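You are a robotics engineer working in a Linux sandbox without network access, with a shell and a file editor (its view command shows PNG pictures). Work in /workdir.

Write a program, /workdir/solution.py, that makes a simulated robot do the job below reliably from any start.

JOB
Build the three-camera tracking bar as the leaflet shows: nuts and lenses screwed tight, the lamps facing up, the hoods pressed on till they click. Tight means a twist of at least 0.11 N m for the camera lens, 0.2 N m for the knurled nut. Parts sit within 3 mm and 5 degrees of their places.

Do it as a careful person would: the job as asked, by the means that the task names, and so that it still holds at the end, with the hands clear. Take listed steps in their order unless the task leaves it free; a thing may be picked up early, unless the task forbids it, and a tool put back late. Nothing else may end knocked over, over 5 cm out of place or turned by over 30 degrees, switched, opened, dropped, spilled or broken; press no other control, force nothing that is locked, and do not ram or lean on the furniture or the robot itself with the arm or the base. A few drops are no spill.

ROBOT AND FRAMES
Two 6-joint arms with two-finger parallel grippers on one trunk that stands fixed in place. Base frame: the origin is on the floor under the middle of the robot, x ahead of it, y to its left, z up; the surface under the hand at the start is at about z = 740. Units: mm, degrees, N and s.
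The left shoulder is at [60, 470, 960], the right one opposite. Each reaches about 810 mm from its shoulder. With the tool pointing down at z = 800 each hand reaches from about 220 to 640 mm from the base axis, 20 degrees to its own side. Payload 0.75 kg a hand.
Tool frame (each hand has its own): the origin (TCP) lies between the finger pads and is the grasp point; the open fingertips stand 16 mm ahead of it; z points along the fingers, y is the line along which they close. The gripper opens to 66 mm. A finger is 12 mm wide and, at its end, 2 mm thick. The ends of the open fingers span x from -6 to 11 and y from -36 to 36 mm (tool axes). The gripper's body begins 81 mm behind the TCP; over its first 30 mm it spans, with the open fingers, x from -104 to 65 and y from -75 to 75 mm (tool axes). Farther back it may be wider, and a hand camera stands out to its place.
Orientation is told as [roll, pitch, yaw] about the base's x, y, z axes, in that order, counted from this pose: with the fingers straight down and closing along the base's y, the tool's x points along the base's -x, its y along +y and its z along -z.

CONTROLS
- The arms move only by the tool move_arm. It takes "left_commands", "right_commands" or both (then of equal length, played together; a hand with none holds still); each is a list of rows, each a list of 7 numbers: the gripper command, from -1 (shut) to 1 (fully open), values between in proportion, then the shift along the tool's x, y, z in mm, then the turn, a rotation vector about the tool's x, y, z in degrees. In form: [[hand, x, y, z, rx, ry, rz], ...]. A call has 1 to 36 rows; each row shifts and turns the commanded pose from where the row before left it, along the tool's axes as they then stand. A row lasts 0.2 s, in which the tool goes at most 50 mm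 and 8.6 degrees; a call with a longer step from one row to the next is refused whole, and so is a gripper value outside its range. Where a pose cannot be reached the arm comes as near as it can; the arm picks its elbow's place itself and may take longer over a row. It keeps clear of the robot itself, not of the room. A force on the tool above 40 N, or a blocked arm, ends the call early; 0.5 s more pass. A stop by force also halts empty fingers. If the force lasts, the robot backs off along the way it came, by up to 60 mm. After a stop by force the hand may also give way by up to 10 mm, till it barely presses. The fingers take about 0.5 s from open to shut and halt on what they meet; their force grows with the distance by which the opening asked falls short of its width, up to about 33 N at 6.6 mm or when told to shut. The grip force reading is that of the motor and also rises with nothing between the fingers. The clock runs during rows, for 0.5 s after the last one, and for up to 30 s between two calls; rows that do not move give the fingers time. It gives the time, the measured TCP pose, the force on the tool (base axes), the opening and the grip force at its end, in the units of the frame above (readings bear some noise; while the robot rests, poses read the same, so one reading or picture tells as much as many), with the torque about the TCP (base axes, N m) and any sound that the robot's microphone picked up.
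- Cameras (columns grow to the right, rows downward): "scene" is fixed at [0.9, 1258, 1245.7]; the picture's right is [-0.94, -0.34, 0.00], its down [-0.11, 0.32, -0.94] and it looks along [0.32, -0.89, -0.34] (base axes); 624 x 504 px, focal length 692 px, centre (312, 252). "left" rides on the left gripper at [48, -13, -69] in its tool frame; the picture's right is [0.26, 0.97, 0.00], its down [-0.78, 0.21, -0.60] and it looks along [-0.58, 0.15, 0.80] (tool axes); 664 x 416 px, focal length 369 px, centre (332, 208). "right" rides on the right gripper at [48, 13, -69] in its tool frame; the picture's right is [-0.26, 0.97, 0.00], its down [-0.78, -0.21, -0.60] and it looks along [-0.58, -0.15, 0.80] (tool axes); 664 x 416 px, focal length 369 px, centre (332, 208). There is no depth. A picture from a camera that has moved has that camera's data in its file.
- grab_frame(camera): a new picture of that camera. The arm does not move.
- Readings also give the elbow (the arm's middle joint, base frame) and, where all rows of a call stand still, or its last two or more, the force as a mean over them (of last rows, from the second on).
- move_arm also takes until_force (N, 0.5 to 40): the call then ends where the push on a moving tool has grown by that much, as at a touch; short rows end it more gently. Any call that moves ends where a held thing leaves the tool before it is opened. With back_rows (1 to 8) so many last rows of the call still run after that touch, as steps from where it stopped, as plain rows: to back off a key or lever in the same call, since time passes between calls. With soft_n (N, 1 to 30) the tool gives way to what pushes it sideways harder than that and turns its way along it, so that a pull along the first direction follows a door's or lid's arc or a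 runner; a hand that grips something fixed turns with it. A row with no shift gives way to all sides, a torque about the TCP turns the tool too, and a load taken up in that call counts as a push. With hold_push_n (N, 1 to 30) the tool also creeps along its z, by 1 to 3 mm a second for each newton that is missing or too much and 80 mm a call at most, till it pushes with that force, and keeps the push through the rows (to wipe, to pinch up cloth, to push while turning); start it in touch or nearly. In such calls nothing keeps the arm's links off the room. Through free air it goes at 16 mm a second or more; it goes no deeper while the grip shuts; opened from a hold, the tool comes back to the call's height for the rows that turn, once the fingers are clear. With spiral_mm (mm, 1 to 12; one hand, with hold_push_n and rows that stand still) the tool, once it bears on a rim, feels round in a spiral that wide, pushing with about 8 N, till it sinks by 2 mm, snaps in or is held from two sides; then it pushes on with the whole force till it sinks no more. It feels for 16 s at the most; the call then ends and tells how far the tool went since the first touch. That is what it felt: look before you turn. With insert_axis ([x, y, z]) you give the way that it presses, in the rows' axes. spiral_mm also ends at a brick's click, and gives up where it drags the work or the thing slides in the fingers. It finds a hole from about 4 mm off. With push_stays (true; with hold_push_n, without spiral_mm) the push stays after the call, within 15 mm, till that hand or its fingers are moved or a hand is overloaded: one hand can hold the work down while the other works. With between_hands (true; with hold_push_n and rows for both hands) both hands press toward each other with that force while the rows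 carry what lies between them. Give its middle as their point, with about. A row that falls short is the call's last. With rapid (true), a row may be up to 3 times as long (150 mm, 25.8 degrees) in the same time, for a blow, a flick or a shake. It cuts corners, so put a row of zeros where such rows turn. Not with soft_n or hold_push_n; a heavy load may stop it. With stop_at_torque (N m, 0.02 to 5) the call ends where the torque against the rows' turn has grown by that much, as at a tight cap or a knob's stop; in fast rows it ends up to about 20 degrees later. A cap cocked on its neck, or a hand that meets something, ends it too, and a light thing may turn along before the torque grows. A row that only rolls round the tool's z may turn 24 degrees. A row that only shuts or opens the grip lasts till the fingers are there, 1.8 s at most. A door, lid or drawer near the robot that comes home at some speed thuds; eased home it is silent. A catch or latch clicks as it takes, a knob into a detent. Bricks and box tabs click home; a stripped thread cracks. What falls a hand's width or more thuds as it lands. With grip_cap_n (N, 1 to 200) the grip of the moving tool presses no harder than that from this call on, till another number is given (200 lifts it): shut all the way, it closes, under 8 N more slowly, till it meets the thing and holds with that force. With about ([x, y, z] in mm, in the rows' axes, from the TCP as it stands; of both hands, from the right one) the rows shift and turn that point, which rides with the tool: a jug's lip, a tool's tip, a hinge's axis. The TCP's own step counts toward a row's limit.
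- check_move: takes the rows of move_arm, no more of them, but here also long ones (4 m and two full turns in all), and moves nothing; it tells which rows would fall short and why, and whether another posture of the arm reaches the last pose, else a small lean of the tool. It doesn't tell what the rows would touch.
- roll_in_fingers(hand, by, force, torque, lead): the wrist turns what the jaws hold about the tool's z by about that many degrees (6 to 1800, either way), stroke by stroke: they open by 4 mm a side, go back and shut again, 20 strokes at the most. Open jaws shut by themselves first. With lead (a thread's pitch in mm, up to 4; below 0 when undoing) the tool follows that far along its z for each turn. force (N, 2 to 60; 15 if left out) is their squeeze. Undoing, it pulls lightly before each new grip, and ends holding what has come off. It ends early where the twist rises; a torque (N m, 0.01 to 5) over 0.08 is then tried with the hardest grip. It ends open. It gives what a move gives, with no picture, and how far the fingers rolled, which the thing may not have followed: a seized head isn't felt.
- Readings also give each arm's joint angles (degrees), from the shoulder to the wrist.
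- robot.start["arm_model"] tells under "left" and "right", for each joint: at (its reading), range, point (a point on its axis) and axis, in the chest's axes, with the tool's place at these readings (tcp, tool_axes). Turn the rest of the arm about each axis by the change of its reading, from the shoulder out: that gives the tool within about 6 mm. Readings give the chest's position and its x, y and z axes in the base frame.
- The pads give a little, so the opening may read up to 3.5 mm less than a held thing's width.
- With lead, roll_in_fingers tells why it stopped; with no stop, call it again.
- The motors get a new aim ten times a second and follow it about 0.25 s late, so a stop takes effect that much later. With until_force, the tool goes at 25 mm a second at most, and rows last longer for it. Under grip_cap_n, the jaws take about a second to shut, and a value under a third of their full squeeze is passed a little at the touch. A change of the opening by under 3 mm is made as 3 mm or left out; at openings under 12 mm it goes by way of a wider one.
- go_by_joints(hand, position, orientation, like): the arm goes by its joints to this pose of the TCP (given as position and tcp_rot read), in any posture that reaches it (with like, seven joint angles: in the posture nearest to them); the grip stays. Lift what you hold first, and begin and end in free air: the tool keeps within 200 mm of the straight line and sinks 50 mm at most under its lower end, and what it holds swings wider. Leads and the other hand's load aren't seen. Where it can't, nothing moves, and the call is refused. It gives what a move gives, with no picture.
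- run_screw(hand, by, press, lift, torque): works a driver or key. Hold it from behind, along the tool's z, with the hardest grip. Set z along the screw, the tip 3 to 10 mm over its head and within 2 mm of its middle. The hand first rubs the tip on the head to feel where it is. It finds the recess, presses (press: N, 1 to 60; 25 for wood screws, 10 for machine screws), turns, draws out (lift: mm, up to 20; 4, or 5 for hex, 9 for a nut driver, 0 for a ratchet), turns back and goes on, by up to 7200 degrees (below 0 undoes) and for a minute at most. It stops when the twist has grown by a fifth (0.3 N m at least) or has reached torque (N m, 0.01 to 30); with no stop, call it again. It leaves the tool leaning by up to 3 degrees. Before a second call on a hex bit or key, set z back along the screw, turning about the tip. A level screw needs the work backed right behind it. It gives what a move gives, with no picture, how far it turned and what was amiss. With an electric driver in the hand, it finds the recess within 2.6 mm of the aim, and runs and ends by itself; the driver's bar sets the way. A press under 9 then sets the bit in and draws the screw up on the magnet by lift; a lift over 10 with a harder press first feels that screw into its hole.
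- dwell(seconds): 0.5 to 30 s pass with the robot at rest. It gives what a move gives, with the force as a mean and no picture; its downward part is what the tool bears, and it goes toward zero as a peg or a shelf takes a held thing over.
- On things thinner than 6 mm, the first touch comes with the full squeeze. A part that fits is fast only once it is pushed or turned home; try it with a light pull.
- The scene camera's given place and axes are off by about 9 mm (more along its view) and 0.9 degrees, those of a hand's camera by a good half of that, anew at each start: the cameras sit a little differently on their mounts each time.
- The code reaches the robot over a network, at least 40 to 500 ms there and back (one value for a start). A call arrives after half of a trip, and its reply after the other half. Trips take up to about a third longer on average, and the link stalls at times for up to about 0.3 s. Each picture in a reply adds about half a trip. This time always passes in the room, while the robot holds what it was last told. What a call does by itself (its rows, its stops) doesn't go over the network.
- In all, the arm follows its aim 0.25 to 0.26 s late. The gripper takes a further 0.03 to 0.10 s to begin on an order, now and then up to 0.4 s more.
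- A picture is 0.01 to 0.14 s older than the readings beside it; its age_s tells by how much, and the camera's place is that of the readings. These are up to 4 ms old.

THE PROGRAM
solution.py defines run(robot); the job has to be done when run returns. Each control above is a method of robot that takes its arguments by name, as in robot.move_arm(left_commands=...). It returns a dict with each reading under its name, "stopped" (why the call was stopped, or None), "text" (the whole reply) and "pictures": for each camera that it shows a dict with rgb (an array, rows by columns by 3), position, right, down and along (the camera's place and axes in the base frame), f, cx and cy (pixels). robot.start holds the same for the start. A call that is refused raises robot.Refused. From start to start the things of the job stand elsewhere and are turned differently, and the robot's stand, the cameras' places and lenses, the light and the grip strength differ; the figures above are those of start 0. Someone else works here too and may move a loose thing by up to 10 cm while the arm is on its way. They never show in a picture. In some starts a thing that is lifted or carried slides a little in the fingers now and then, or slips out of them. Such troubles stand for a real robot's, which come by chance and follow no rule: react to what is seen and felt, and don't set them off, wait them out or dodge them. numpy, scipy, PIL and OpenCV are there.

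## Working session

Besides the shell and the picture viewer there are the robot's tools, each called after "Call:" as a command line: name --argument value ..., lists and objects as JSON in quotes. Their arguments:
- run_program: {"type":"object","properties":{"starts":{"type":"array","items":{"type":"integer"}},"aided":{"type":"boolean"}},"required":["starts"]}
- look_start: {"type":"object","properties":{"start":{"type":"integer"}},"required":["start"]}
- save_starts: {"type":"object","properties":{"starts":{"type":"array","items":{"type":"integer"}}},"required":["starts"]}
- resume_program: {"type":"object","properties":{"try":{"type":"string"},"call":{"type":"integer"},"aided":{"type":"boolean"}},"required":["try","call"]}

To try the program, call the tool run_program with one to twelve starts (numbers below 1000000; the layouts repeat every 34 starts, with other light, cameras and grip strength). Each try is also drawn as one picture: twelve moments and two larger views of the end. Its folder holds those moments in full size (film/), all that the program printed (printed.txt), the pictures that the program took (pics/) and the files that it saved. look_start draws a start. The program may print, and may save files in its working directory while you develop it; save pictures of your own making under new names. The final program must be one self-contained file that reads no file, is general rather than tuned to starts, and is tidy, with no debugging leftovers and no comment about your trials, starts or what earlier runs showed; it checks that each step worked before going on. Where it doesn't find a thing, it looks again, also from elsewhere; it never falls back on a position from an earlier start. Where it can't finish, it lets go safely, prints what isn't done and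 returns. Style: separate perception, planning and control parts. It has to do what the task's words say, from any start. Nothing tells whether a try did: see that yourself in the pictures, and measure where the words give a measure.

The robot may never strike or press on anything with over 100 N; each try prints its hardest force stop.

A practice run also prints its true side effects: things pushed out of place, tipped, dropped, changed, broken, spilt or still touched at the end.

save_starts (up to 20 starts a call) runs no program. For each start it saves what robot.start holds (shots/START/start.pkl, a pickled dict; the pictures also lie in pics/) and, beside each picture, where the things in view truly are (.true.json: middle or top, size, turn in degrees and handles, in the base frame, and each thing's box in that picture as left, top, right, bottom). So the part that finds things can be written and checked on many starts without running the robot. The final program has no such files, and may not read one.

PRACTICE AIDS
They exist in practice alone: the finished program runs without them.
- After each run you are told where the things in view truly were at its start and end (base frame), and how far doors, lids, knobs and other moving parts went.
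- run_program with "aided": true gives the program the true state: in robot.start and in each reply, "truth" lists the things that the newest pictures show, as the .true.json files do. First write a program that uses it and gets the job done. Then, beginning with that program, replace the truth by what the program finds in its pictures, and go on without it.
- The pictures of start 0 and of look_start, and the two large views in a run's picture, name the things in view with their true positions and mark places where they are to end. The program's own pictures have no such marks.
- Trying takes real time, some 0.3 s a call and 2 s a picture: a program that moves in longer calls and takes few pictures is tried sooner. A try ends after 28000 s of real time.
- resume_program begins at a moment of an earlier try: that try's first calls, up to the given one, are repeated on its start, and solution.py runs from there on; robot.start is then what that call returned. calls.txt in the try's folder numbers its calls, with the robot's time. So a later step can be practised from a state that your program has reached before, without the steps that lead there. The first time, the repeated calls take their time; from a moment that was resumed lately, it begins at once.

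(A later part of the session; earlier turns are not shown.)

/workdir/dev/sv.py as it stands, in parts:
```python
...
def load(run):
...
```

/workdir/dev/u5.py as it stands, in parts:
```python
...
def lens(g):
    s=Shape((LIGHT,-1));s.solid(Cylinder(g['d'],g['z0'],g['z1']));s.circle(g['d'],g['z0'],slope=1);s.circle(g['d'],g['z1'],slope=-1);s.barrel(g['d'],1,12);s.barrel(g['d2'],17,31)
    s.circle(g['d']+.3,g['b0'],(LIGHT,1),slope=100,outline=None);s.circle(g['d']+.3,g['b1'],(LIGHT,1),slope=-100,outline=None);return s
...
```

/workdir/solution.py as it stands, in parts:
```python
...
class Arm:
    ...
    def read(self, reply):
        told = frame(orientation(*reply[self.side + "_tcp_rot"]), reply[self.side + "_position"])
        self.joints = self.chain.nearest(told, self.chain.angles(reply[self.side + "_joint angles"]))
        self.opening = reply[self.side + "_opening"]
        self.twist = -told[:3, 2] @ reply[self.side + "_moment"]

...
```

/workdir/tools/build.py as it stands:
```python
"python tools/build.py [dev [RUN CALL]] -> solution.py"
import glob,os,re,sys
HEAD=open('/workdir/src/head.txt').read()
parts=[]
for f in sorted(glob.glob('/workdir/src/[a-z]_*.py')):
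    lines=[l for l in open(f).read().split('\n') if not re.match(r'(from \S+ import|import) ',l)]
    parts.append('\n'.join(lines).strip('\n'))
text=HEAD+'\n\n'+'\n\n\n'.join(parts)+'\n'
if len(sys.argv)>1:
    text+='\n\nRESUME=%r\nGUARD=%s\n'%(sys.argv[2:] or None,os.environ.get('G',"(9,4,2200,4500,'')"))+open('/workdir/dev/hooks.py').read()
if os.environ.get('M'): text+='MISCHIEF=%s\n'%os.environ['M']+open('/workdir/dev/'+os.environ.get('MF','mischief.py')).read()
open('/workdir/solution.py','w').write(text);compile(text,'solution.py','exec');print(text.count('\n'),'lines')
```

```bash
cd /workdir; cat runs/048_start248/out.txt | cut -c1-200 | head -90; echo; cat /tmp/m1_new.txt /tmp/m1_old.txt
```

```text
== call 198 t 0 real 356 step nut x2 missing []
  MOVE left nut [300.3 160.  748.2] lean 0 twist 0 yaw -45 -> down [345.3  -0.  748. ] yaw -60
    look 201 l nut s0.00 [300.9 161.4 748.3] y4.9 t0.1 |T [301.0, 167.0, 748.0] y117.0 t0
      settle 0 calls [-0.1  0.5 -1.2]
      sink True [200.9 131.1  24.2] [200.4 131.   20.9] F [-0.9  0.2  2.4]
    taken open 25.5 off [0.3 0.  1.3] F [-3.5  4.9  3. ]
    - gone lens(stale) s0.00 [312.4  85.1 753.9] y150.2 t90.0 |T [311.0, -1.0, 754.0] y21.0 t90
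    look 207 l nut s0.84 [287.3  68.9 790.9] y-10.2 t0.9 |T [289.0, 74.0, 791.0] y102.0 t1
    + new lens s0.00 [307.7  -5.1 755.1] y-69.2 t89.9 |T [311.0, -1.0, 754.0] y21.0 t90
    look 209 l nut s0.85 [344.7   1.5 771.1] y-9.8 t1.4 |T [348.0, 6.0, 771.0] y103.0 t1
  SETBACK <run_path>.Setback: the place for the nut is not free
== call 210 t 394 real 393 step nut x2 missing []
    look 212 l nut s0.95 [234.  203.2 804.6] y5.2 t10.8 |T [233.0, 208.0, 804.0] y117.0 t10
    look 214 l nut s0.85 [299.  162.5 772.4] y5.4 t1.1 |T [299.0, 168.0, 772.0] y118.0 t0
      press 3 [201.8 134.7   0.8] -> [201.  133.9   0.8] F [ 4.7 -5.2  8.5]
    look 220 l 
== call 220 t 411 real 419 step nut x2 missing []
  MOVE left nut [298. 162. 748.] lean 20 twist 0 yaw -75 -> down [345.3 -80.  748. ] yaw -60
    look 222 l nut s0.00 [298.5 162.4 748. ] y4.6 t0.1 |T [298.0, 168.0, 748.0] y117.0 t0
      settle 2 calls [-0.4  0.3 -0.9]
      sink True [204.4 136.   25.6] [203.9 134.7  23.1] F [-2.1  1.7  1.9]
    taken open 25.5 off [-0.1  0.4  0.1] F [-2.5  3.1  3.5]
    look 230 l nut s0.93 [273.8   6.3 804.7] y20.6 t20.1 |T [277.0, 11.0, 804.0] y134.0 t20
    look 232 l nut s0.97 [346.4 -77.8 767.9] y20.1 t0.7 |T [351.0, -73.0, 769.0] y133.0 t1
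      press 3 [-40.   87.7  -0.3] -> [-41.2  87.1  -0.3] F [-3.6  7.2 11.8]
    look 238 l 
== call 238 t 446 real 465 step nut x2 missing []
  MOVE right nut [344.9 -79.1 747.1] lean 0 twist 0 yaw 60 -> ('slot', -80.0) [ 435.6 -119.1  797.5] yaw -0
    look 241 r nut s0.00 [346.1 -80.9 746.7] y20.2 t0.0 |T [350.0, -74.0, 748.0] y133.0 t0
      settle 0 calls [ 0.5 -0.1 -2.3]
      sink True [-37.5  87.2  20.4] F [1.3 0.9 2.7]
    taken open 25.5 off [-0.3 -0.1 -0.9] F [1.3 1.9 5.6]
      !! 244 [] stopped in row 7 (right hand): the held thing left the tool; the commanded pose is now the measured 
  SETBACK <run_path>.Setback: stopped in row 7 (right hand): the held thing left the tool; the commanded pose is now the measured one
== call 244 t 465 real 482 step nut x2 missing ['nut']
    + new nut s0.00 [342.8 -80.4 748. ] y-6.9 t0.0 |T [347.0, -74.0, 748.0] y135.0 t0
    look 246 r 
== call 246 t 468 real 486 step nut x2 missing []
  MOVE right nut [342.8 -80.4 748. ] lean 0 twist 0 yaw 45 -> ('slot', -80.0) [ 435.7 -120.3  798.6] yaw 0
    look 248 r nut s0.00 [343.3 -80.5 747.9] y-6.9 t0.0 |T [347.0, -74.0, 748.0] y135.0 t0
      settle 0 calls [-0.4  0.4 -0.2]
      sink True [-37.1  90.2  23.9] [-36.3  89.7  20.6] F [0.7 0.6 3.6]
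    taken open 25.9 off [-0.6  0.4  0.3] F [ 0.6 -1.1  4.3]
    look 254 r chassis s0.96 [434.1 -39.6 747.6] y90.5 t0.3 |T [438.0, -32.0, 770.0] y-89.0 t0 ; nut s0.95 [ 434.1 -121.1  828.1] y-51.9 t2.0 |T [440.0, -114.0, 828.0] y89.0 t0
         rel [-81.7   1.3  80. ] tilt 1.7 yaw -0.00 T [-82.   -1.3] 80.0 held [ 4.8  0.  19.5] open 25.9
      settle 2 calls [-0.5  0.4  1.7]
    look 257 r chassis s0.99 [434.2 -39.8 747.6] y90.4 t0.5 |T [438.0, -32.0, 770.0] y-89.0 t0 ; nut s0.97 [ 434.9 -119.1  816.9] y-51.7 t0.2 |T [440.0, -112.0, 817.0] y90.0 t1
         rel [-79.4   0.5  68.7] tilt 0.4 yaw 0.00 T [-80.   -1.4] 68.0 held [ 4.6 -0.  19.7] open 25.9
      sink True [-79.4   0.5  68.7] [-80.    0.6  65.2] [-78.7  -0.6  63.8] [-79.9  -0.2  60.1] [-80.9   0.7  55.6] F [-2.5 -2.6  2.3]
      sink True [-80.9   0.7  55.6] [-80.5   0.4  51.4] F [-5.2 -4.9  2.7]
      press 4 [-80.5   0.4  51.4] -> [-80.5   0.3  51.2] F [0.1 0.6 9. ]
    look 264 r chassis s0.99 [434.1 -39.8 748. ] y90.5 t0.7 |T [438.0, -32.0, 770.0] y-89.0 t0 ; nut s0.93 [ 434.8 -119.8  800. ] y-51.7 t1.2 |T [440.0, -112.0, 799.0] y89.0 t0
         rel [-79.9   0.7  51.8] tilt 0.9 yaw 0.00 T [-80.   -1.3] 51.0 held [ 5.   0.1 19.2] open 25.9
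    look 268 r chassis s0.96 [434.  -39.8 747.7] y90.4 t0.3 |T [438.0, -32.0, 770.0] y-89.0 t0 ; nut s0.00 [ 434.  -119.5  801.8] y-51.8 t0.0 |T [440.0, -112.0, 799.0] y89.0 t0
         rel [-79.8   0.8  53.4] tilt 0.3 yaw 0.00 T [-80.   -1.5] 51.0
== call 268 t 504 real 535 step nut x2 missing []
  FASTEN nut -80.0
    look 270 r chassis s1.00 [434.7 -40.8 747.1] y90.3 t0.2 |T [438.0, -32.0, 770.0] y-89.0 t0 ; nut s0.00 [ 434.2 -120.7  801.4] y-51.9 t0.1 |T [440.0, -112.0, 799.0] y89.0 t0
         rel [-80.    0.9  53.6] tilt 0.2 yaw 0.00 T [-80.   -1.5] 51.0
      settle 2 calls [-0.4 -0.4  0. ]
      settle 2 calls [ 0.1  0.2 -0.8]
      close [-79.2  -0.5  66.9] -> [-79.1  -1.3  67. ] 25.9
      press 3 [-79.1  -1.3  67. ] -> [-79.1  -1.4  66.8] F [ 0.3 -0.1  7.2]
      stroke 160 stop False twist 0.15 [-78.7  -1.2  65. ] F [2.4 2.2 6.3] 25.5
      settle 2 calls [-0.2 -0.3  0.3]
      close [-79.7  -0.2  68. ] -> [-79.9   0.4  68.1] 25.5
      press 3 [-79.9   0.4  68.1] -> [-79.8   0.4  67.7] F [4.8 4.9 8.3]
      stroke 160 stop False twist 0.09 [-80.1  -0.3  66.5] F [4.2 2.6 5. ] 25.5
      settle 0 calls [-0.1 -0.5 -1.1]
      close [-79.9  -0.3  66.5] -> [-79.7  -0.3  66.6] 26.2
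      press 3 [-79.7  -0.3  66.6] -> [-79.4  -0.7  66. ] F [5.  4.3 8.1]
      stroke 160 stop False twist 0.14 [-79.6  -0.3  64.8] F [2.3 1.7 5.1] 26.2
      settle 0 calls [-0.2 -0.1 -2.4]
      close [-79.4  -0.5  65.3] -> [-79.7  -0.   65. ] 25.9
      press 3 [-79.7  -0.   65. ] -> [-79.6  -0.1  64.7] F [3.7 4.2 8.8]
      stroke 160 stop False twist 0.20 [-79.3  -0.9  63.5] F [4.9 3.8 6.3] 25.5
      settle 3 calls [ 0.1 -0.2 -0.2]
      close [-79.6  -0.8  67.5] -> [-79.   -1.9  67.8] 25.9
      press 3 [-79.   -1.9  67.8] -> [-78.8  -2.1  67.4] F [ 1.6 -0.3  7. ]
      stroke 159 stop False twist 0.14 [-78.1  -1.   65.8] F [-3.6 -2.3  1.9] 25.9
      settle 1 calls [ 0.1  0.5 -1.2]
      close [-78.8  -0.8  66.5] -> [-78.9  -1.7  66.3] 26.2
      press 3 [-78.9  -1.7  66.3] -> [-78.8  -1.9  66.1] F [5.  4.3 8.3]
      stroke 159 stop False twist 0.16 [-78.   -1.1  64.6] F [1.5 1.3 5.1] 25.9
      settle 1 calls [ 0.3 -0.3 -2.3]
      close [-79.6  -1.   65.4] -> [-79.6   0.   65.2] 25.5
      press 3 [-79.6   0.   65.2] -> [-79.5  -0.2  65. ] F [1.3 0.5 4.6]
      stroke 81 stop False twist 0.20 [-79.6  -0.8  64.1] F [-1.2 -2.5  1.6] 25.5
      settle 1 calls [-0.1  0.1 -1. ]
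      close [-80.    1.2  66.7] -> [-80.    1.3  66.7] 25.2

34 looks 0.58 s each; slow []
34 looks 0.54 s each; slow []
```

```bash
cd /workdir; mkdir -p backup/c15a; cp src/*.py src/head.txt backup/c15a/; python tools/build.py; grep -c RESUME solution.py; cp solution.py backup/solution_c15a.py; python -c "import ast;ast.parse(open('solution.py').read())"; python -m pyflakes solution.py 2>/dev/null | head
```

```text
2610 lines
0
```

Call:
run_program --starts '[400,401,402,403]' --aided false

```text
start 400: the program ran to its end; ended at 2202 s after 1183 calls; force stops 1, the hardest at 43 N; side effects: none; picture: runs/049_start400/film.png
truly, at the start (base frame, mm): tracker chassis middle [512.0, -64.0, 770.0], turned -97.0 degrees; tracker cover middle [642.0, -103.0, 758.0], turned 88.0 degrees; tracker camera middle [727.0, 253.0, 758.0], turned -96.0 degrees; lamp ring middle [666.0, -501.0, 745.0], turned -25.0 degrees; tracker camera middle [636.0, 402.0, 758.0], turned 178.0 degrees; lamp ring middle [386.0, -221.0, 745.0], turned 99.0 degrees; tracker camera middle [571.0, 337.0, 758.0], turned 25.0 degrees; lamp ring middle [453.0, -347.0, 745.0], turned -66.0 degrees; camera lens middle [369.0, 105.0, 754.0], turned -45.0 degrees; lens hood middle [423.0, -516.0, 758.0], turned -169.0 degrees; camera lens middle [683.0, 349.0, 754.0], turned 169.0 degrees; lens hood middle [585.0, -401.0, 758.0], turned -17.0 degrees; camera lens middle [389.0, 224.0, 754.0], turned 96.0 degrees; lens hood middle [740.0, -390.0, 758.0], turned -113.0 degrees; knurled nut middle [592.0, 236.0, 748.0], turned 161.0 degrees; knurled nut middle [367.0, -156.0, 748.0], turned 73.0 degrees
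truly, at the end (base frame, mm): tracker chassis middle [436.0, -42.0, 770.0], turned -89.0 degrees; tracker cover middle [436.0, -43.0, 769.0], turned 91.0 degrees; lamp ring middle [432.0, 117.0, 789.0], turned -32.0 degrees; camera lens middle [440.0, -202.0, 798.0], turned -134.0 degrees; lens hood middle [440.0, -203.0, 802.0], turned -170.0 degrees; camera lens middle [436.0, -42.0, 798.0], turned -135.0 degrees; lens hood middle [432.0, 117.0, 802.0], turned 2.0 degrees; camera lens middle [432.0, 118.0, 798.0], turned -173.0 degrees; lens hood middle [436.0, -43.0, 802.0], turned -132.0 degrees; knurled nut middle [434.0, 38.0, 792.0], turned 176.0 degrees; knurled nut middle [438.0, -122.0, 792.0], turned 39.0 degrees
Trying anew: stopped in row 1 (left hand): the force on the tool passed its limit at 43 N (the readings are from after the stop); the commanded pose is now the measured one.
The tracking bar is built.

start 401: the program ran to its end; ended at 2296 s after 1129 calls; force stops 0; side effects: none; picture: runs/049_start401/film.png
truly, at the start (base frame, mm): tracker chassis middle [508.0, -30.0, 770.0], turned -92.0 degrees; tracker cover middle [621.0, -64.0, 758.0], turned -89.0 degrees; tracker camera middle [413.0, -77.0, 758.0], turned -3.0 degrees; lamp ring middle [437.0, -309.0, 745.0], turned 75.0 degrees; tracker camera middle [508.0, 324.0, 758.0], turned -172.0 degrees; lamp ring middle [539.0, -321.0, 745.0], turned -135.0 degrees; tracker camera middle [399.0, 377.0, 758.0], turned -103.0 degrees; lamp ring middle [534.0, -422.0, 745.0], turned -180.0 degrees; camera lens middle [362.0, 41.0, 754.0], turned 165.0 degrees; lens hood middle [632.0, -428.0, 758.0], turned -12.0 degrees; camera lens middle [612.0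, 198.0, 754.0], turned -34.0 degrees; lens hood middle [387.0, -194.0, 758.0], turned -114.0 degrees; camera lens middle [444.0, 306.0, 754.0], turned -129.0 degrees; lens hood middle [416.0, -396.0, 758.0], turned -55.0 degrees; knurled nut middle [337.0, -38.0, 748.0], turned -41.0 degrees; knurled nut middle [333.0, 114.0, 748.0], turned 96.0 degrees
truly, at the end (base frame, mm): tracker chassis middle [433.0, -35.0, 770.0], turned -88.0 degrees; tracker cover middle [432.0, -36.0, 769.0], turned -88.0 degrees; lamp ring middle [427.0, 125.0, 789.0], turned 166.0 degrees; tracker camera middle [428.0, 125.0, 769.0], turned -88.0 degrees; camera lens middle [437.0, -195.0, 798.0], turned 41.0 degrees; lens hood middle [432.0, -36.0, 802.0], turned -13.0 degrees; camera lens middle [428.0, 125.0, 798.0], turned 128.0 degrees; lens hood middle [437.0, -196.0, 802.0], turned -158.0 degrees; camera lens middle [432.0, -35.0, 798.0], turned 10.0 degrees; lens hood middle [427.0, 124.0, 802.0], turned 48.0 degrees; knurled nut middle [435.0, -115.0, 792.0], turned -116.0 degrees; knurled nut middle [430.0, 45.0, 792.0], turned 125.0 degrees
The tracking bar is built.

start 402: the program ran to its end; ended at 2472 s after 1198 calls; force stops 0; side effects: none; picture: runs/049_start402/film.png
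truly, at the start (base frame, mm): tracker chassis middle [449.0, -4.0, 770.0], turned -88.0 degrees; tracker cover middle [568.0, 7.0, 758.0], turned -97.0 degrees; tracker camera middle [300.0, -44.0, 758.0], turned -68.0 degrees; lamp ring middle [601.0, -254.0, 745.0], turned -93.0 degrees; tracker camera middle [374.0, -48.0, 758.0], turned 178.0 degrees; lamp ring middle [650.0, -352.0, 745.0], turned -52.0 degrees; tracker camera middle [398.0, 305.0, 758.0], turned 27.0 degrees; lamp ring middle [315.0, -164.0, 745.0], turned -9.0 degrees; camera lens middle [301.0, 296.0, 754.0], turned 67.0 degrees; lens hood middle [352.0, -288.0, 758.0], turned 16.0 degrees; camera lens middle [272.0, 190.0, 754.0], turned 19.0 degrees; lens hood middle [510.0, -370.0, 758.0], turned 91.0 degrees; camera lens middle [435.0, 485.0, 754.0], turned -83.0 degrees; lens hood middle [486.0, -269.0, 758.0], turned 110.0 degrees; knurled nut middle [370.0, 107.0, 748.0], turned 13.0 degrees; knurled nut middle [276.0, -282.0, 748.0], turned 151.0 degrees
truly, at the end (base frame, mm): tracker chassis middle [437.0, 43.0, 770.0], turned -88.0 degrees; tracker cover middle [437.0, 43.0, 769.0], turned -88.0 degrees; tracker camera middle [437.0, 43.0, 769.0], turned 2.0 degrees; lamp ring middle [437.0, 44.0, 789.0], turned 19.0 degrees; camera lens middle [431.0, 203.0, 798.0], turned 94.0 degrees; lens hood middle [431.0, 203.0, 802.0], turned 106.0 degrees; lens hood middle [442.0, -117.0, 802.0], turned 77.0 degrees; camera lens middle [437.0, 43.0, 798.0], turned 123.0 degrees; lens hood middle [437.0, 43.0, 802.0], turned 169.0 degrees; knurled nut middle [434.0, 123.0, 792.0], turned -1.0 degrees; knurled nut middle [440.0, -37.0, 792.0], turned 88.0 degrees
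The tracking bar is built.

start 403: the program ran to its end; ended at 3257 s after 1446 calls; force stops 0; side effects: none; picture: runs/049_start403/film.png
truly, at the start (base frame, mm): tracker chassis middle [424.0, 58.0, 770.0], turned -89.0 degrees; tracker cover middle [567.0, 85.0, 758.0], turned -79.0 degrees; tracker camera middle [325.0, 107.0, 758.0], turned 166.0 degrees; lamp ring middle [303.0, -160.0, 745.0], turned -145.0 degrees; tracker camera middle [691.0, 359.0, 758.0], turned -142.0 degrees; lamp ring middle [287.0, -325.0, 745.0], turned -91.0 degrees; tracker camera middle [303.0, 175.0, 758.0], turned -48.0 degrees; lamp ring middle [534.0, -227.0, 745.0], turned -47.0 degrees; camera lens middle [540.0, 334.0, 754.0], turned 39.0 degrees; lens hood middle [377.0, -323.0, 758.0], turned 130.0 degrees; camera lens middle [468.0, 557.0, 754.0], turned -166.0 degrees; lens hood middle [315.0, -65.0, 758.0], turned -166.0 degrees; camera lens middle [435.0, 318.0, 754.0], turned 37.0 degrees; lens hood middle [699.0, -262.0, 758.0], turned -97.0 degrees; knurled nut middle [351.0, 425.0, 748.0], turned -128.0 degrees; knurled nut middle [312.0, 31.0, 748.0], turned -103.0 degrees
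truly, at the end (base frame, mm): tracker chassis middle [415.0, 56.0, 770.0], turned -88.0 degrees; tracker cover middle [416.0, 55.0, 769.0], turned -88.0 degrees; lamp ring middle [415.0, 55.0, 789.0], turned 133.0 degrees; lamp ring middle [421.0, -104.0, 789.0], turned -122.0 degrees; camera lens middle [415.0, 56.0, 798.0], turned -157.0 degrees; lens hood middle [416.0, 55.0, 802.0], turned 173.0 degrees; camera lens middle [409.0, 216.0, 798.0], turned 112.0 degrees; lens hood middle [410.0, 215.0, 802.0], turned -106.0 degrees; camera lens middle [421.0, -104.0, 798.0], turned 6.0 degrees; lens hood middle [421.0, -104.0, 802.0], turned -126.0 degrees; knurled nut middle [412.0, 136.0, 792.0], turned -143.0 degrees; knurled nut middle [418.0, -24.0, 792.0], turned -48.0 degrees
Trying anew: the camera is not seen where it should be.
Trying anew: the lamp ring lies otherwise than planned for.
The tracking bar is built.
```

```bash
cd /workdir; uptime; ps aux --sort=-%cpu | head -5; for r in runs/049_start*; do echo $r $(ls -tr --time-style=full-iso -l $r $r/pics | awk '{print $7}' | grep : | sort | sed -n '1p;$p' | cut -c1-8) $(ls $r/pics | wc -l); done; for r in runs/047_start*; do echo $r $(ls -tr --time-style=full-iso -l $r $r/pics | awk '{print $7}' | grep : | sort | sed -n '1p;$p' | cut -c1-8) $(tail -1 $r/out.txt); done
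```

```text
 11:50:53 up 20:43,  0 users,  load average: 0.12, 0.05, 0.09
USER       PID %CPU %MEM    VSZ   RSS TTY      STAT START   TIME COMMAND
root         1  0.7  0.3  69028 15684 ?        S<Ll Dec24   9:17 /process_api --firecracker-init --addr 0.0.0.0:2024 --max-ws-buffer-size 32768 --block-local-connections --log-vsock-port 5002 --control-vsock-port 5001 --listen-vsock-port 2024 --tcp-readiness-only --auth-required
root      1425  0.7  0.0      0     0 ?        I    Dec24   8:56 [kdamond.0]
root     16001  0.0  0.0      0     0 ?        I    10:28   0:01 [kworker/0:2-virtio_vsock]
runs/049_start400 00:00:00 11:30:58 364
runs/049_start401 00:00:00 11:30:57 340
runs/049_start402 00:00:00 11:35:21 364
runs/049_start403 00:00:00 11:50:12 438
runs/047_start238 00:00:00 09:33:17 END calls 1077 t 2322 real 3129
runs/047_start239 00:00:00 09:30:10 END calls 1059 t 2086 real 2948
runs/047_start240 00:00:00 09:28:19 END calls 1101 t 2058 real 2787
runs/047_start241 00:00:00 09:38:56 END calls 1233 t 2667 real 3445
runs/047_start242 00:00:00 09:26:35 END calls 1073 t 1991 real 2691
runs/047_start243 00:00:00 09:27:03 END calls 1111 t 2058 real 2740
runs/047_start244 00:00:00 09:33:32 END calls 1103 t 2369 real 3128
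runs/047_start245 00:00:00 09:32:05 END calls 1053 t 2332 real 3023
runs/047_start246 00:00:00 09:27:30 END calls 1080 t 2037 real 2759
runs/047_start247 00:00:00 09:27:45 END calls 1063 t 2032 real 2746
runs/047_start248 00:00:00 10:13:04 END calls 1652 t 3969 real 5511
runs/047_start249 00:00:00 09:30:08 END calls 1042 t 2158 real 2950
```

```bash
cd /workdir; cat dev/n2.py; ls runs/049_start400; grep -n -i "stop\|force" runs/049_start400/calls.txt | head; cat runs/049_start400/printed.txt
```

```text
"the last picture over each hood: RUNPREFIX"
import sys,glob,json,os,numpy as np,cv2
rows=[]
for run in sorted(glob.glob(f'/workdir/runs/{sys.argv[1]}_start*')):
    fs=sorted(glob.glob(run+'/pics/*_[lr]*.json'),key=lambda f:int(os.path.basename(f).split('_')[0]))[-45:];got=[]
    for f in fs[::-1]:
        s=json.load(open(f));p,a,d=map(np.array,(s['position'],s['along'],s['down']))
        if not 905<p[2]<965: continue
        im=cv2.imread(f[:-4]+'png');c=im.astype(float)+8;red=(c[...,2]>1.9*c[...,1])&(c[...,2]>1.9*c[...,0])
        box=red[:230,200:464]
        if box.mean()<.12: continue
        ray=a-.3*d;q=p+ray*(815-p[2])/ray[2]
        if any(abs(q[1]-g[0])<80 for g in got): continue
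        crop=im[:260,172:492];crop=(255*(crop/np.percentile(im,97)).clip(0,1)**.65).astype('uint8')
        got.append((q[1],cv2.resize(crop,(240,195),interpolation=cv2.INTER_AREA)))
        if len(got)==3: break
    ims=[g[1] for g in sorted(got,key=lambda g:-g[0])]+[np.zeros((195,240,3),'uint8')]*(3-len(got))
    row=np.hstack(ims);cv2.putText(row,run.split('start')[1],(3,20),0,.7,(0,255,255),2);rows.append(row)
if len(rows)%2: rows.append(rows[0]*0)
cv2.imwrite('/workdir/view/m.png',np.vstack([np.hstack(rows[i:i+2]) for i in range(0,len(rows),2)]))
calls.txt
film
film.png
pics
printed.txt
solution.py
Trying anew: stopped in row 1 (left hand): the force on the tool passed its limit at 43 N (the readings are from after the stop); the commanded pose is now the measured one.
The tracking bar is built.
```

```bash
cd /workdir; python dev/n2.py 049; head -5 runs/049_start400/calls.txt; ls runs/049_start400/film; cat runs/049_start400/pics/$(ls runs/049_start400/pics | grep json | sed -n 20p); awk '{print $4}' runs/049_start400/calls.txt | sort | uniq -c; cat src/h_arm.py
```

```text
1 2.6 s move_arm
2 4.4 s move_arm
3 4.5 s grab_frame
4 7.6 s move_arm
5 7.6 s grab_frame
00_0s.png
01_61s.png
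02_118s.png
03_190s.png
04_311s.png
05_482s.png
06_787s.png
07_973s.png
08_1204s.png
09_1481s.png
10_1824s.png
11_2202s.png
{"position": [434.5, -431.3, 870.1], "right": [0.2099, 0.9773, -0.0289], "down": [0.7919, -0.1526, 0.5912], "along": [0.5734, -0.147, -0.806], "f": 368.8, "cx": 332.0, "cy": 208.0, "age_s": 0.056}    179 grab_frame
   1004 move_arm
from g_plan import *
# ======================================================================================
# Control: the arms
# ======================================================================================

ROW_SHIFT, ROW_TURN, ROW_ROLL, ROWS_PER_CALL = 46.0, 8.0, 23.9, 36
FRICTION_BAND = np.radians([0.33, 0.62, 0.36, 0.08, 0.03, 0.1])       # how far each joint trails its aim
STIFFNESS = np.degrees([1200, 3600, 3300, 1200, 1200, 500])           # of each joint, N mm per radian
FULL_GRIP = 200
SHOULDER = 1                 # of the joints
SIDEWAYS = [0, 1, 5]         # of a six-vector: what leaves the height and the tilt alone


class Setback(Exception):
    """A step did not go as planned; the job looks again and tries anew."""


def eased(length):
    """Fractions of a way that takes length rows at full speed, with a gentle start and end."""
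    count = max(2, int(np.ceil(length)) + 3)
    speeds = np.minimum(np.minimum(np.arange(count) + 1.0, np.arange(count, 0, -1) - 0.5) / 2.5, 1.0)
    return np.cumsum(speeds) / speeds.sum()


def rows_between(a, b, speed=ROW_SHIFT, swing=ROW_TURN):
    step = step_of(inverse(a) @ b)
    return max(np.linalg.norm(step[:3]) / speed, np.degrees(np.linalg.norm(step[3:])) / swing)


class Arm:
    """One arm with its hand and camera. Poses are true poses: the calibration is applied here.

    A joint only moves once its aim leads it by more than its friction band, so every move is
    planned as a path of joint angles, one for each row, and each joint's aim is put ahead by that band.
    """

    def __init__(self, rig, side):
        start = rig.robot.start
        self.rig, self.side, self.sign = rig, side, 1 if side == "left" else -1
        self.chain = Chain(start["arm_model"][side], frame(np.transpose(start["chest axes"]), start["chest position"]))
        self.read(start)
        mount = inverse(self.chain.pose(self.joints)) @ camera_pose(start["pictures"][side])
        self.calibration = Calibration(self.chain, mount)
        self.aim, self.grip = self.joints, FULL_OPENING
        self.load, self.held = None, None        # the part carried, and its pose in the tool frame
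        self.jams = 0                            # stops by force since it was taken

    def read(self, reply):
        told = frame(orientation(*reply[self.side + "_tcp_rot"]), reply[self.side + "_position"])
        self.joints = self.chain.nearest(told, self.chain.angles(reply[self.side + "_joint angles"]))
        self.opening = reply[self.side + "_opening"]
        self.twist = -told[:3, 2] @ reply[self.side + "_moment"]

    @property
    def pose(self):
        return self.calibration.tool(self.joints)

    @property
    def other(self):
        return self.rig.arms[self.sign > 0]

    @property
    def focus(self):
        """The point of the tool frame that has to be exact: the foot of the part carried, else the TCP."""
        return self.held[:3, 3] if self.load else np.zeros(3)

    @property
    def jacobian(self):
        """How the joints move the focus and turn the tool."""
        pose, jacobian = self.chain.pose_and_jacobian(self.joints + self.calibration.offsets)
        jacobian[:3] += np.cross(jacobian[3:].T, pose[:3, :3] @ self.focus).T
        return jacobian

    def gap(self, goal):
        """The shift of the focus and the turn, in the base's axes, that take the tool to a pose."""
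        now = self.pose
        return np.r_[carry(goal, self.focus) - carry(now, self.focus), rotvec_of(goal[:3, :3] @ now[:3, :3].T)]

    def posture(self, pose):
        joints = self.chain.posture(pose)
        return None if joints is None else joints - self.calibration.offsets

    def joints_for(self, pose, near):
        return self.chain.nearest(pose, near + self.calibration.offsets) - self.calibration.offsets

    def look(self):
        shot = self.rig.robot.grab_frame(camera=self.side)["pictures"][self.side]
        self.joints = self.chain.nearest(camera_pose(shot) @ inverse(self.calibration.given_mount), self.joints)
        hulls = [hull for arm in self.rig.arms for hull in finger_hulls(arm.pose, arm.opening)]
        return Picture(shot, self.pose @ self.calibration.mount, hulls + [carry(self.other.pose, HAND_HULL)])

    # Paths and rows

    def line(self, joints, goal, speed=ROW_SHIFT, swing=ROW_TURN):
        path, start = [joints], self.calibration.tool(joints)
        for part in eased(rows_between(start, goal, speed, swing)):
            path.append(self.joints_for(between(start, goal, part), path[-1]))
        return path[1:]

    def arc(self, start, goal, speed):
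        marks = [self.chain.pose(joints) for joints in np.linspace(start, goal, 9)]
        length = 8 * max(rows_between(a, b, speed) for a, b in zip(marks, marks[1:]))
        return [start + part * (goal - start) for part in eased(length)]

    def aims(self, path):
        """The aims that draw the joints along a path against their friction."""
        lead, passed, aims = np.clip(self.aim - self.joints, -FRICTION_BAND, FRICTION_BAND), self.joints, []
        for joints in path:
            moves = np.abs(joints - passed) > np.radians(0.03)
            lead = np.where(moves, np.sign(joints - passed) * FRICTION_BAND, lead)
            passed = np.where(moves, joints, passed)
            aims.append(joints + lead)
        return aims

    def play(self, aims, **options):
        steps, before = [], self.chain.pose(self.aim)
        for aim in aims:
            pose = self.chain.pose(aim)
            count = int(rows_between(before, pose, 49, 8.5)) + 1
            marks = [between(before, pose, part) for part in np.linspace(0, 1, count + 1)]
            steps += [step_of(inverse(a) @ b) for a, b in zip(marks, marks[1:])]
            before = pose
        stopped = self.send([(*step[:3], *np.degrees(step[3:])) for step in steps], aims[-1], **options)
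        if stopped:
            raise Setback(stopped)

    def send(self, steps, aim, **options):
        """Sends the steps that lead to this aim, and returns why they were stopped, if they were."""
        rows = np.c_[np.full(len(steps), 2 * self.grip / FULL_OPENING - 1), steps].tolist()
        for first in range(0, len(rows), ROWS_PER_CALL):
            stopped = self.rig.move(**{self.side + "_commands": rows[first:first + ROWS_PER_CALL]}, **options)
            if stopped:
                self.aim, self.jams = self.joints, self.jams + ("force on the tool" in stopped)
                return stopped
        self.aim = aim
        return None

    def follow(self, path, free=True):
        """Goes along a path. In free air no joint then is farther from its aim than its band."""
        self.play(self.aims(path + path[-1:]))
        if free:
            self.aim = self.joints + np.clip(self.aim - self.joints, -FRICTION_BAND, FRICTION_BAND)

    # Moves

    def glide(self, goal, speed=ROW_SHIFT, swing=ROW_TURN, free=True):
        self.follow(self.line(self.joints, goal, speed, swing), free)

    def wrist_step(self, x, y, yaw):
        """The turn of the wrist's joints that shifts the tool sideways and turns it about the vertical."""
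        return np.r_[np.zeros(3), np.linalg.lstsq(self.jacobian[SIDEWAYS, 3:], (x, y, yaw), rcond=None)[0]]

    def settle(self, goal, within=0.5, tries=5):
        """Brings the tool to a nearby pose. The big joints move in jerks, so the wrist does the last bit."""
        for _ in range(tries):
            gap, jacobian = self.gap(goal), self.jacobian
            step = self.wrist_step(*gap[SIDEWAYS])
            left = gap - jacobian @ step
            if abs(left[2]) > 2.5 or np.linalg.norm(left[3:]) > np.radians(1.1):
                step = self.joints_for(goal, self.joints) - self.joints
            elif np.linalg.norm(gap[:2]) < within and abs(gap[5]) < np.radians(0.7 * within):
                return
            length = rows_between(self.pose, self.calibration.tool(self.joints + 0.85 * step), 5, 2) - 1
            self.follow([self.joints + 0.85 * part * step for part in eased(length)])

    def sink(self, goal, stride, force):
        """Lowers the tool to a pose under it by the shoulder alone, while the wrist keeps it over that pose.

        It stops where it is held up with about that force. True if it has got there.
        """
        heights = [np.inf] * 3
        for _ in range(30):
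            gap, jacobian = self.gap(goal), self.jacobian
            lever, lead = -jacobian[2, SHOULDER], self.aim[SHOULDER] - self.joints[SHOULDER]
            push = max(0.0, lead - FRICTION_BAND[SHOULDER]) * STIFFNESS[SHOULDER] / lever
            if gap[2] > -1.2 or push > force or heights[-3] + gap[2] < 0.7:
                break
            heights.append(-gap[2])
            step = np.eye(6)[SHOULDER] * min(stride if push < 2 else 3, max(2, 0.5 - gap[2])) / lever
            step += self.wrist_step(*(gap - jacobian @ step * (0.7 if push < 2 else 0.3))[SIDEWAYS])
            aim = self.joints + step + np.sign(step) * FRICTION_BAND - push * jacobian[2] / STIFFNESS
            self.ease_to(aim, 3 + int(stride / 5))
        return self.gap(goal)[2] > -2.2

    def haul(self, goal):
        """Drags what the fingers hold to a pose, and pulls harder for as long as it lags."""
        self.glide(goal, speed=12, swing=1.5, free=False)
        for _ in range(4):
            lag = self.gap(goal)[:3] * (1, 1, 0)
            if np.linalg.norm(lag) < 3:
                return
            step = self.joints_for(moved(self.pose, unit(lag) * min(12, np.linalg.norm(lag))), self.joints) - self.joints
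            self.ease_to(self.aim + 0.9 * step, 5)

    def ease_to(self, aim, rows):
        self.play([self.aim + part * (aim - self.aim) for part in np.arange(1, rows + 1) / rows])

    def pressing_aim(self, force):
        """The aim at which the tool, held up where it is, pushes straight down with that force."""
        torques = -force * self.jacobian[2]
        return self.joints + torques / STIFFNESS + FRICTION_BAND * np.clip(torques / (60 * force), -1, 1)

    def press(self, force):
        self.ease_to(self.pressing_aim(force), 5)

    def wiggle(self, goal, force, radius, lever):
        """Presses and feels round the place over a pose for a hole, turning to and fro by as much at that lever."""
        aim = self.pressing_aim(force) + self.wrist_step(*self.gap(goal)[SIDEWAYS].clip(-3, 3))
        angles = np.linspace(0, 4 * np.pi, 17)
        sizes = radius * np.minimum(1, np.minimum(angles, angles[::-1]) / 1.5)
        self.play([aim + size * self.wrist_step(np.cos(angle), np.sin(angle), np.sin(2.5 * angle) / lever)
                   for angle, size in zip(angles, sizes)])

    def relax(self):
        """Takes the push off the tool."""
        self.play([(self.aim + self.joints) / 2, self.joints])

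    @property
    def roll(self):
        """The last joint's angle in degrees, counted the way that screws in."""
        return self.chain.handedness * np.degrees(self.joints[5])

    def roll_to(self, angle, rate=ROW_ROLL, **options):
        """Turns the last joint to this roll. True if it was stopped."""
        by = angle - self.chain.handedness * np.degrees(self.aim[5])
        count = int(abs(by) / rate) + 1
        steps = [(0, 0, 0, 0, 0, by / count)] * count + [(0,) * 6]
        return bool(self.send(steps, np.r_[self.aim[:5], self.chain.handedness * np.radians(angle)], **options))

    def open_to(self, opening):
        self.grip = min(opening, FULL_OPENING)
        self.play([self.aim] * 3)

    def close(self, force=FULL_GRIP):
        self.grip = 0.0
        self.play([self.aim] * 5, grip_cap_n=force)


class Rig:
    """The robot with both of its arms, and whether its microphone has heard a part click home."""

    def __init__(self, robot):
        self.robot, self.clicked = robot, False
        self.arms = Arm(self, "left"), Arm(self, "right")

    def move(self, **arguments):
        try:
            reply = self.robot.move_arm(**arguments)
        except self.robot.Refused as refusal:
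            raise Setback(f"a move was refused: {refusal}") from refusal
        for arm in self.arms:
            arm.read(reply)
        self.clicked |= any(line.startswith("heard") and ("snap" in line or "click" in line)
                            for line in reply["text"].splitlines())
        return reply["stopped"] or next((name for name in reply if "out of reach" in name), None)
```

View /workdir/runs/049_start400/film.png

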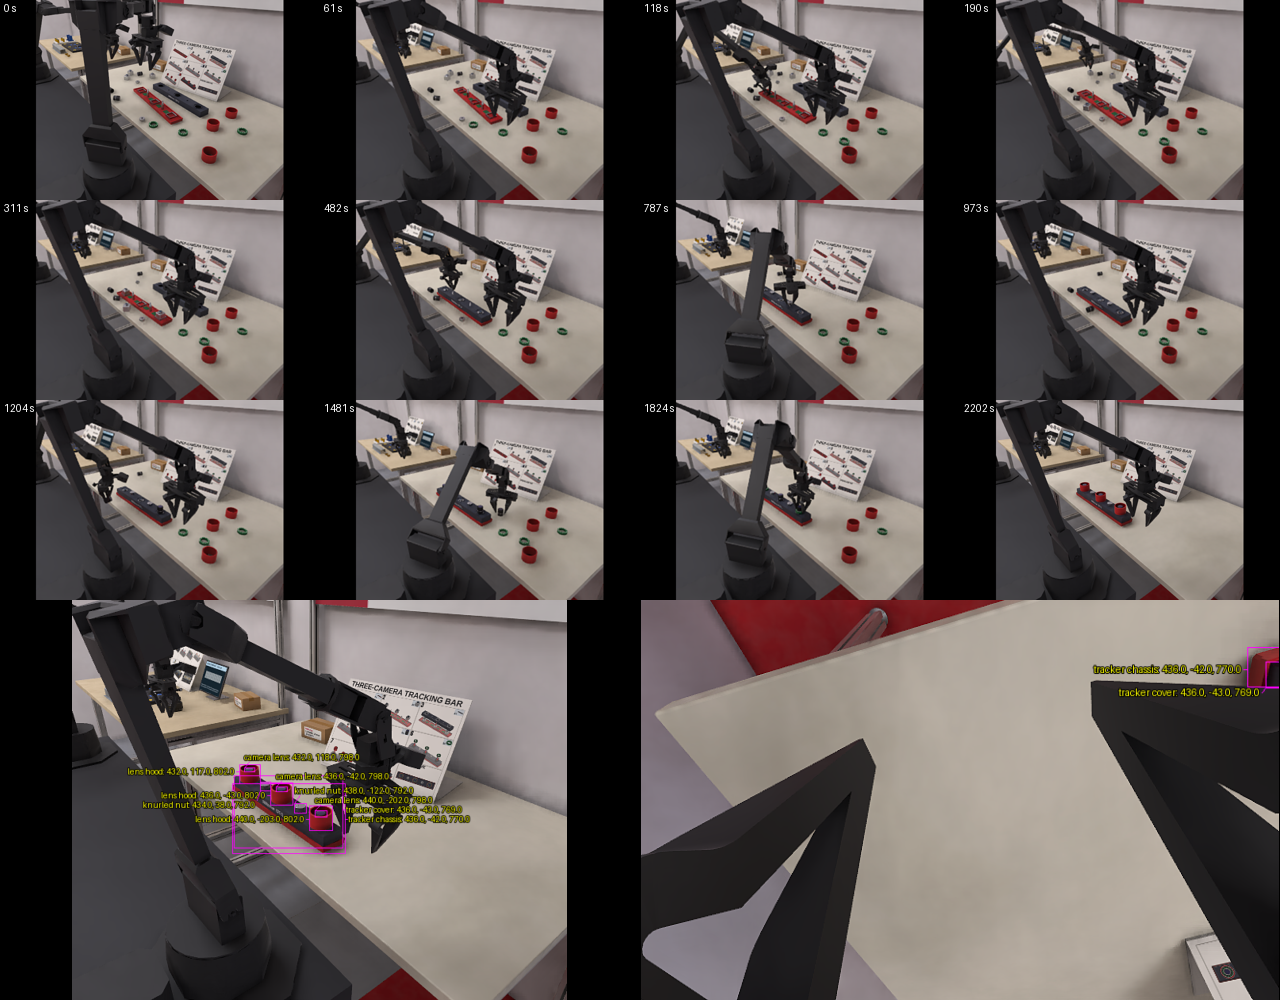

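View /workdir/view/m.png

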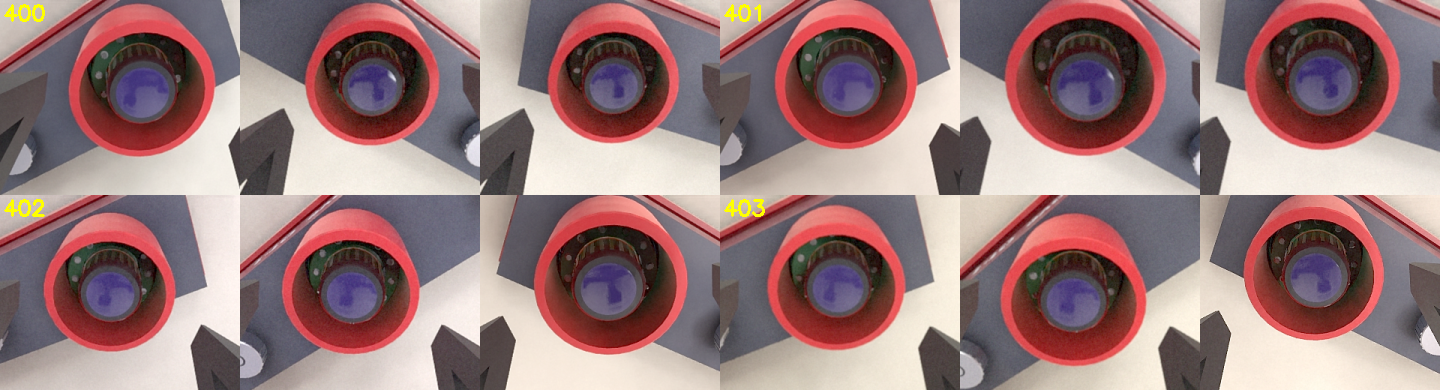

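```bash
cd /workdir; grep -n "^CAMERA\|^LENS\|^NUT\|^RING\|^HOOD\|^COVER" src/d_parts.py; python - <<'E'
import glob,json,os,numpy as np
calls=[l.split() for l in open('runs/049_start400/calls.txt')]
g=[(int(c[0]),float(c[1])) for c in calls if c[3]=='grab_frame']
fs=sorted(glob.glob('runs/049_start400/pics/*.json'),key=lambda f:int(os.path.basename(f).split('_')[0]))
print(len(g),len(fs),[os.path.basename(f) for f in fs[:6]])
fs=[f for f in fs if not os.path.basename(f).startswith('000')]
for (n,t),f in zip(g,fs):
    s=json.load(open(f))
    if 'left' in f:
        p,a,d,r=map(np.array,(s['position'],s['along'],s['down'],s['right']))
        R=np.c_[r,d,a]@np.array([[.26,.97,0],[-.78,.21,-.6],[-.58,.15,.8]])
        tcp=p-R@[48,-13,-69];w=tcp-R[:,2]*0
        print(n,t,os.path.basename(f)[:4],tcp.round(),'lean',round(np.degrees(np.arccos(-R[2,2].clip(-1,1)))),'reach',round(np.linalg.norm(tcp[:2]-[60,470])))
E
```

```text
181:COVER = Kind("cover", 1, cover_shape(), slate, 57.8, 33, 11, period=180)
182:CAMERA = Kind("camera", 3, camera_shape(), silver, 33.6, 37, 14, period=90, boss=8.6)
183:NUT = Kind("nut", 2, nut_shape(), silver, 26.5, 16, 3)
184:LENS = Kind("lens", 3, lens_shape(), black, 27.2, 34, 15, tilts=(0, 90, 180))
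185:RING = Kind("lamp ring", 3, tube_shape(GREEN, 42.6, 29.5, 10.1), green, 42.6, 10.1, 4, tilts=(0, 180))
186:HOOD = Kind("hood", 3, tube_shape(RED, 54.6, 47.2, 34.8), red, 54.6, 34.8, 14)
179 182 ['000_left.json', '000_scene.json', '000_right.json', '003_left.json', '006_left.json', '008_left.json']
3 4.5 003_ [ 371.   66. 1023.] lean 7 reach 510
5 7.6 006_ [470.  56. 893.] lean 7 reach 582
7 11.3 008_ [484.  61. 869.] lean 4 reach 589
9 14.4 011_ [446.  78. 954.] lean 4 reach 550
11 17.1 013_ [348. 146. 980.] lean 32 reach 433
25 53.1 031_ [437. 409. 967.] lean 14 reach 382
31 64.5 039_ [324. 263. 966.] lean 14 reach 335
50 103.9 064_ [512.  95. 808.] lean 21 reach 588
65 128.0 082_ [419. 119. 806.] lean 19 reach 502
78 155.1 098_ [560. 337. 811.] lean 10 reach 517
84 170.5 106_ [312.  54. 813.] lean 2 reach 486
86 175.2 108_ [366. -27. 793.] lean 11 reach 583
92 184.1 115_ [361. -15. 806.] lean 11 reach 571
94 190.5 118_ [625. 402. 812.] lean 10 reach 569
101 206.6 126_ [439. 118. 812.] lean 12 reach 517
104 210.2 129_ [437. 115. 798.] lean 11 reach 517
112 219.5 138_ [437. 116. 781.] lean 11 reach 517
116 224.4 142_ [428. 118. 823.] lean 10 reach 509
144 274.7 174_ [682. 257. 802.] lean 40 reach 657
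150 290.9 181_ [285.  26. 811.] lean 3 reach 498
152 296.0 183_ [353. -22. 793.] lean 40 reach 572
158 304.9 189_ [328.  -5. 801.] lean 40 reach 546
181 353.8 215_ [607.  89. 798.] lean 49 reach 667
213 418.0 250_ [376. 107. 902.] lean 20 reach 482
215 422.9 252_ [377. 106. 903.] lean 21 reach 482
219 429.5 256_ [377. 105. 903.] lean 21 reach 483
225 436.9 263_ [377. 104. 903.] lean 21 reach 484
232 445.7 270_ [377. 104. 903.] lean 21 reach 484
236 450.5 274_ [377. 104. 903.] lean 21 reach 484
239 460.2 278_ [582. 235. 801.] lean 11 reach 573
250 479.7 289_ [438.  38. 837.] lean 11 reach 574
256 487.6 296_ [436.  35. 826.] lean 11 reach 575
263 497.0 303_ [436.  35. 811.] lean 10 reach 575
267 502.0 307_ [429.  33. 854.] lean 11 reach 572
269 505.6 309_ [437.  33. 851.] lean 2 reach 577
274 513.9 315_ [435.  38. 800.] lean 1 reach 572
298 575.6 341_ [440.  33. 804.] lean 3 reach 579
323 636.4 368_ [439.  32. 803.] lean 2 reach 579
353 678.3 399_ [436.  35. 808.] lean 1 reach 575
370 697.6 416_ [433.  43. 855.] lean 1 reach 567
499 935.7 551_ [357. 121. 803.] lean 21 reach 458
507 952.7 559_ [272. -59. 808.] lean 2 reach 570
509 957.2 561_ [363. -45. 783.] lean 20 reach 597
515 966.5 567_ [346. -48. 795.] lean 20 reach 592
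634 1187.8 690_ [378. 264. 792.] lean 29 reach 379
640 1203.6 697_ [285.  28. 807.] lean 1 reach 496
642 1209.7 699_ [349. -21. 784.] lean 43 reach 570
648 1219.0 705_ [327.  -1. 790.] lean 44 reach 541
650 1225.4 707_ [358. -19. 817.] lean 11 reach 573
655 1238.0 712_ [434. 114. 843.] lean 11 reach 516
657 1240.6 714_ [433. 116. 828.] lean 11 reach 515
662 1247.0 719_ [433. 116. 816.] lean 12 reach 515
666 1252.8 723_ [421. 118. 855.] lean 11 reach 505
668 1256.9 725_ [431. 114. 850.] lean 2 reach 514
675 1268.1 733_ [432. 117. 805.] lean 2 reach 512
701 1328.7 759_ [435. 114. 806.] lean 2 reach 517
731 1366.5 790_ [431. 116. 807.] lean 2 reach 513
743 1381.4 802_ [431. 115. 852.] lean 2 reach 513
745 1389.4 804_ [657. 349. 803.] lean 31 reach 609
752 1407.0 812_ [308. -29. 801.] lean 3 reach 558
754 1411.9 814_ [ 358. -101.  782.] lean 30 reach 644
760 1420.6 820_ [347. -80. 792.] lean 31 reach 620
902 1691.1 965_ [370.  -2. 794.] lean 1 reach 564
912 1710.3 975_ [434. 113. 857.] lean 2 reach 517
915 1714.2 978_ [434. 115. 838.] lean 2 reach 516
926 1731.4 990_ [434. 115. 802.] lean 2 reach 516
930 1736.5 994_ [435. 119. 845.] lean 1 reach 513
932 1740.2 996_ [434. 113. 852.] lean 1 reach 517
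939 1754.5 1003 [436. 117. 853.] lean 2 reach 515
943 1759.8 1007 [435. 116. 840.] lean 4 reach 516
953 1775.7 1017 [434. 115. 803.] lean 3 reach 516
957 1780.7 1021 [433. 116. 845.] lean 4 reach 514
1039 1938.8 1105 [367.   0. 808.] lean 1 reach 561
1048 1956.6 1114 [436. 114. 867.] lean 3 reach 517
1053 1964.2 1119 [435. 115. 830.] lean 2 reach 516
1059 1974.3 1125 [435. 114. 816.] lean 2 reach 517
1063 1979.5 1129 [435. 114. 853.] lean 2 reach 517
1065 1982.9 1131 [430. 116. 856.] lean 1 reach 512
1076 2002.8 1142 [432. 113. 850.] lean 1 reach 516
```

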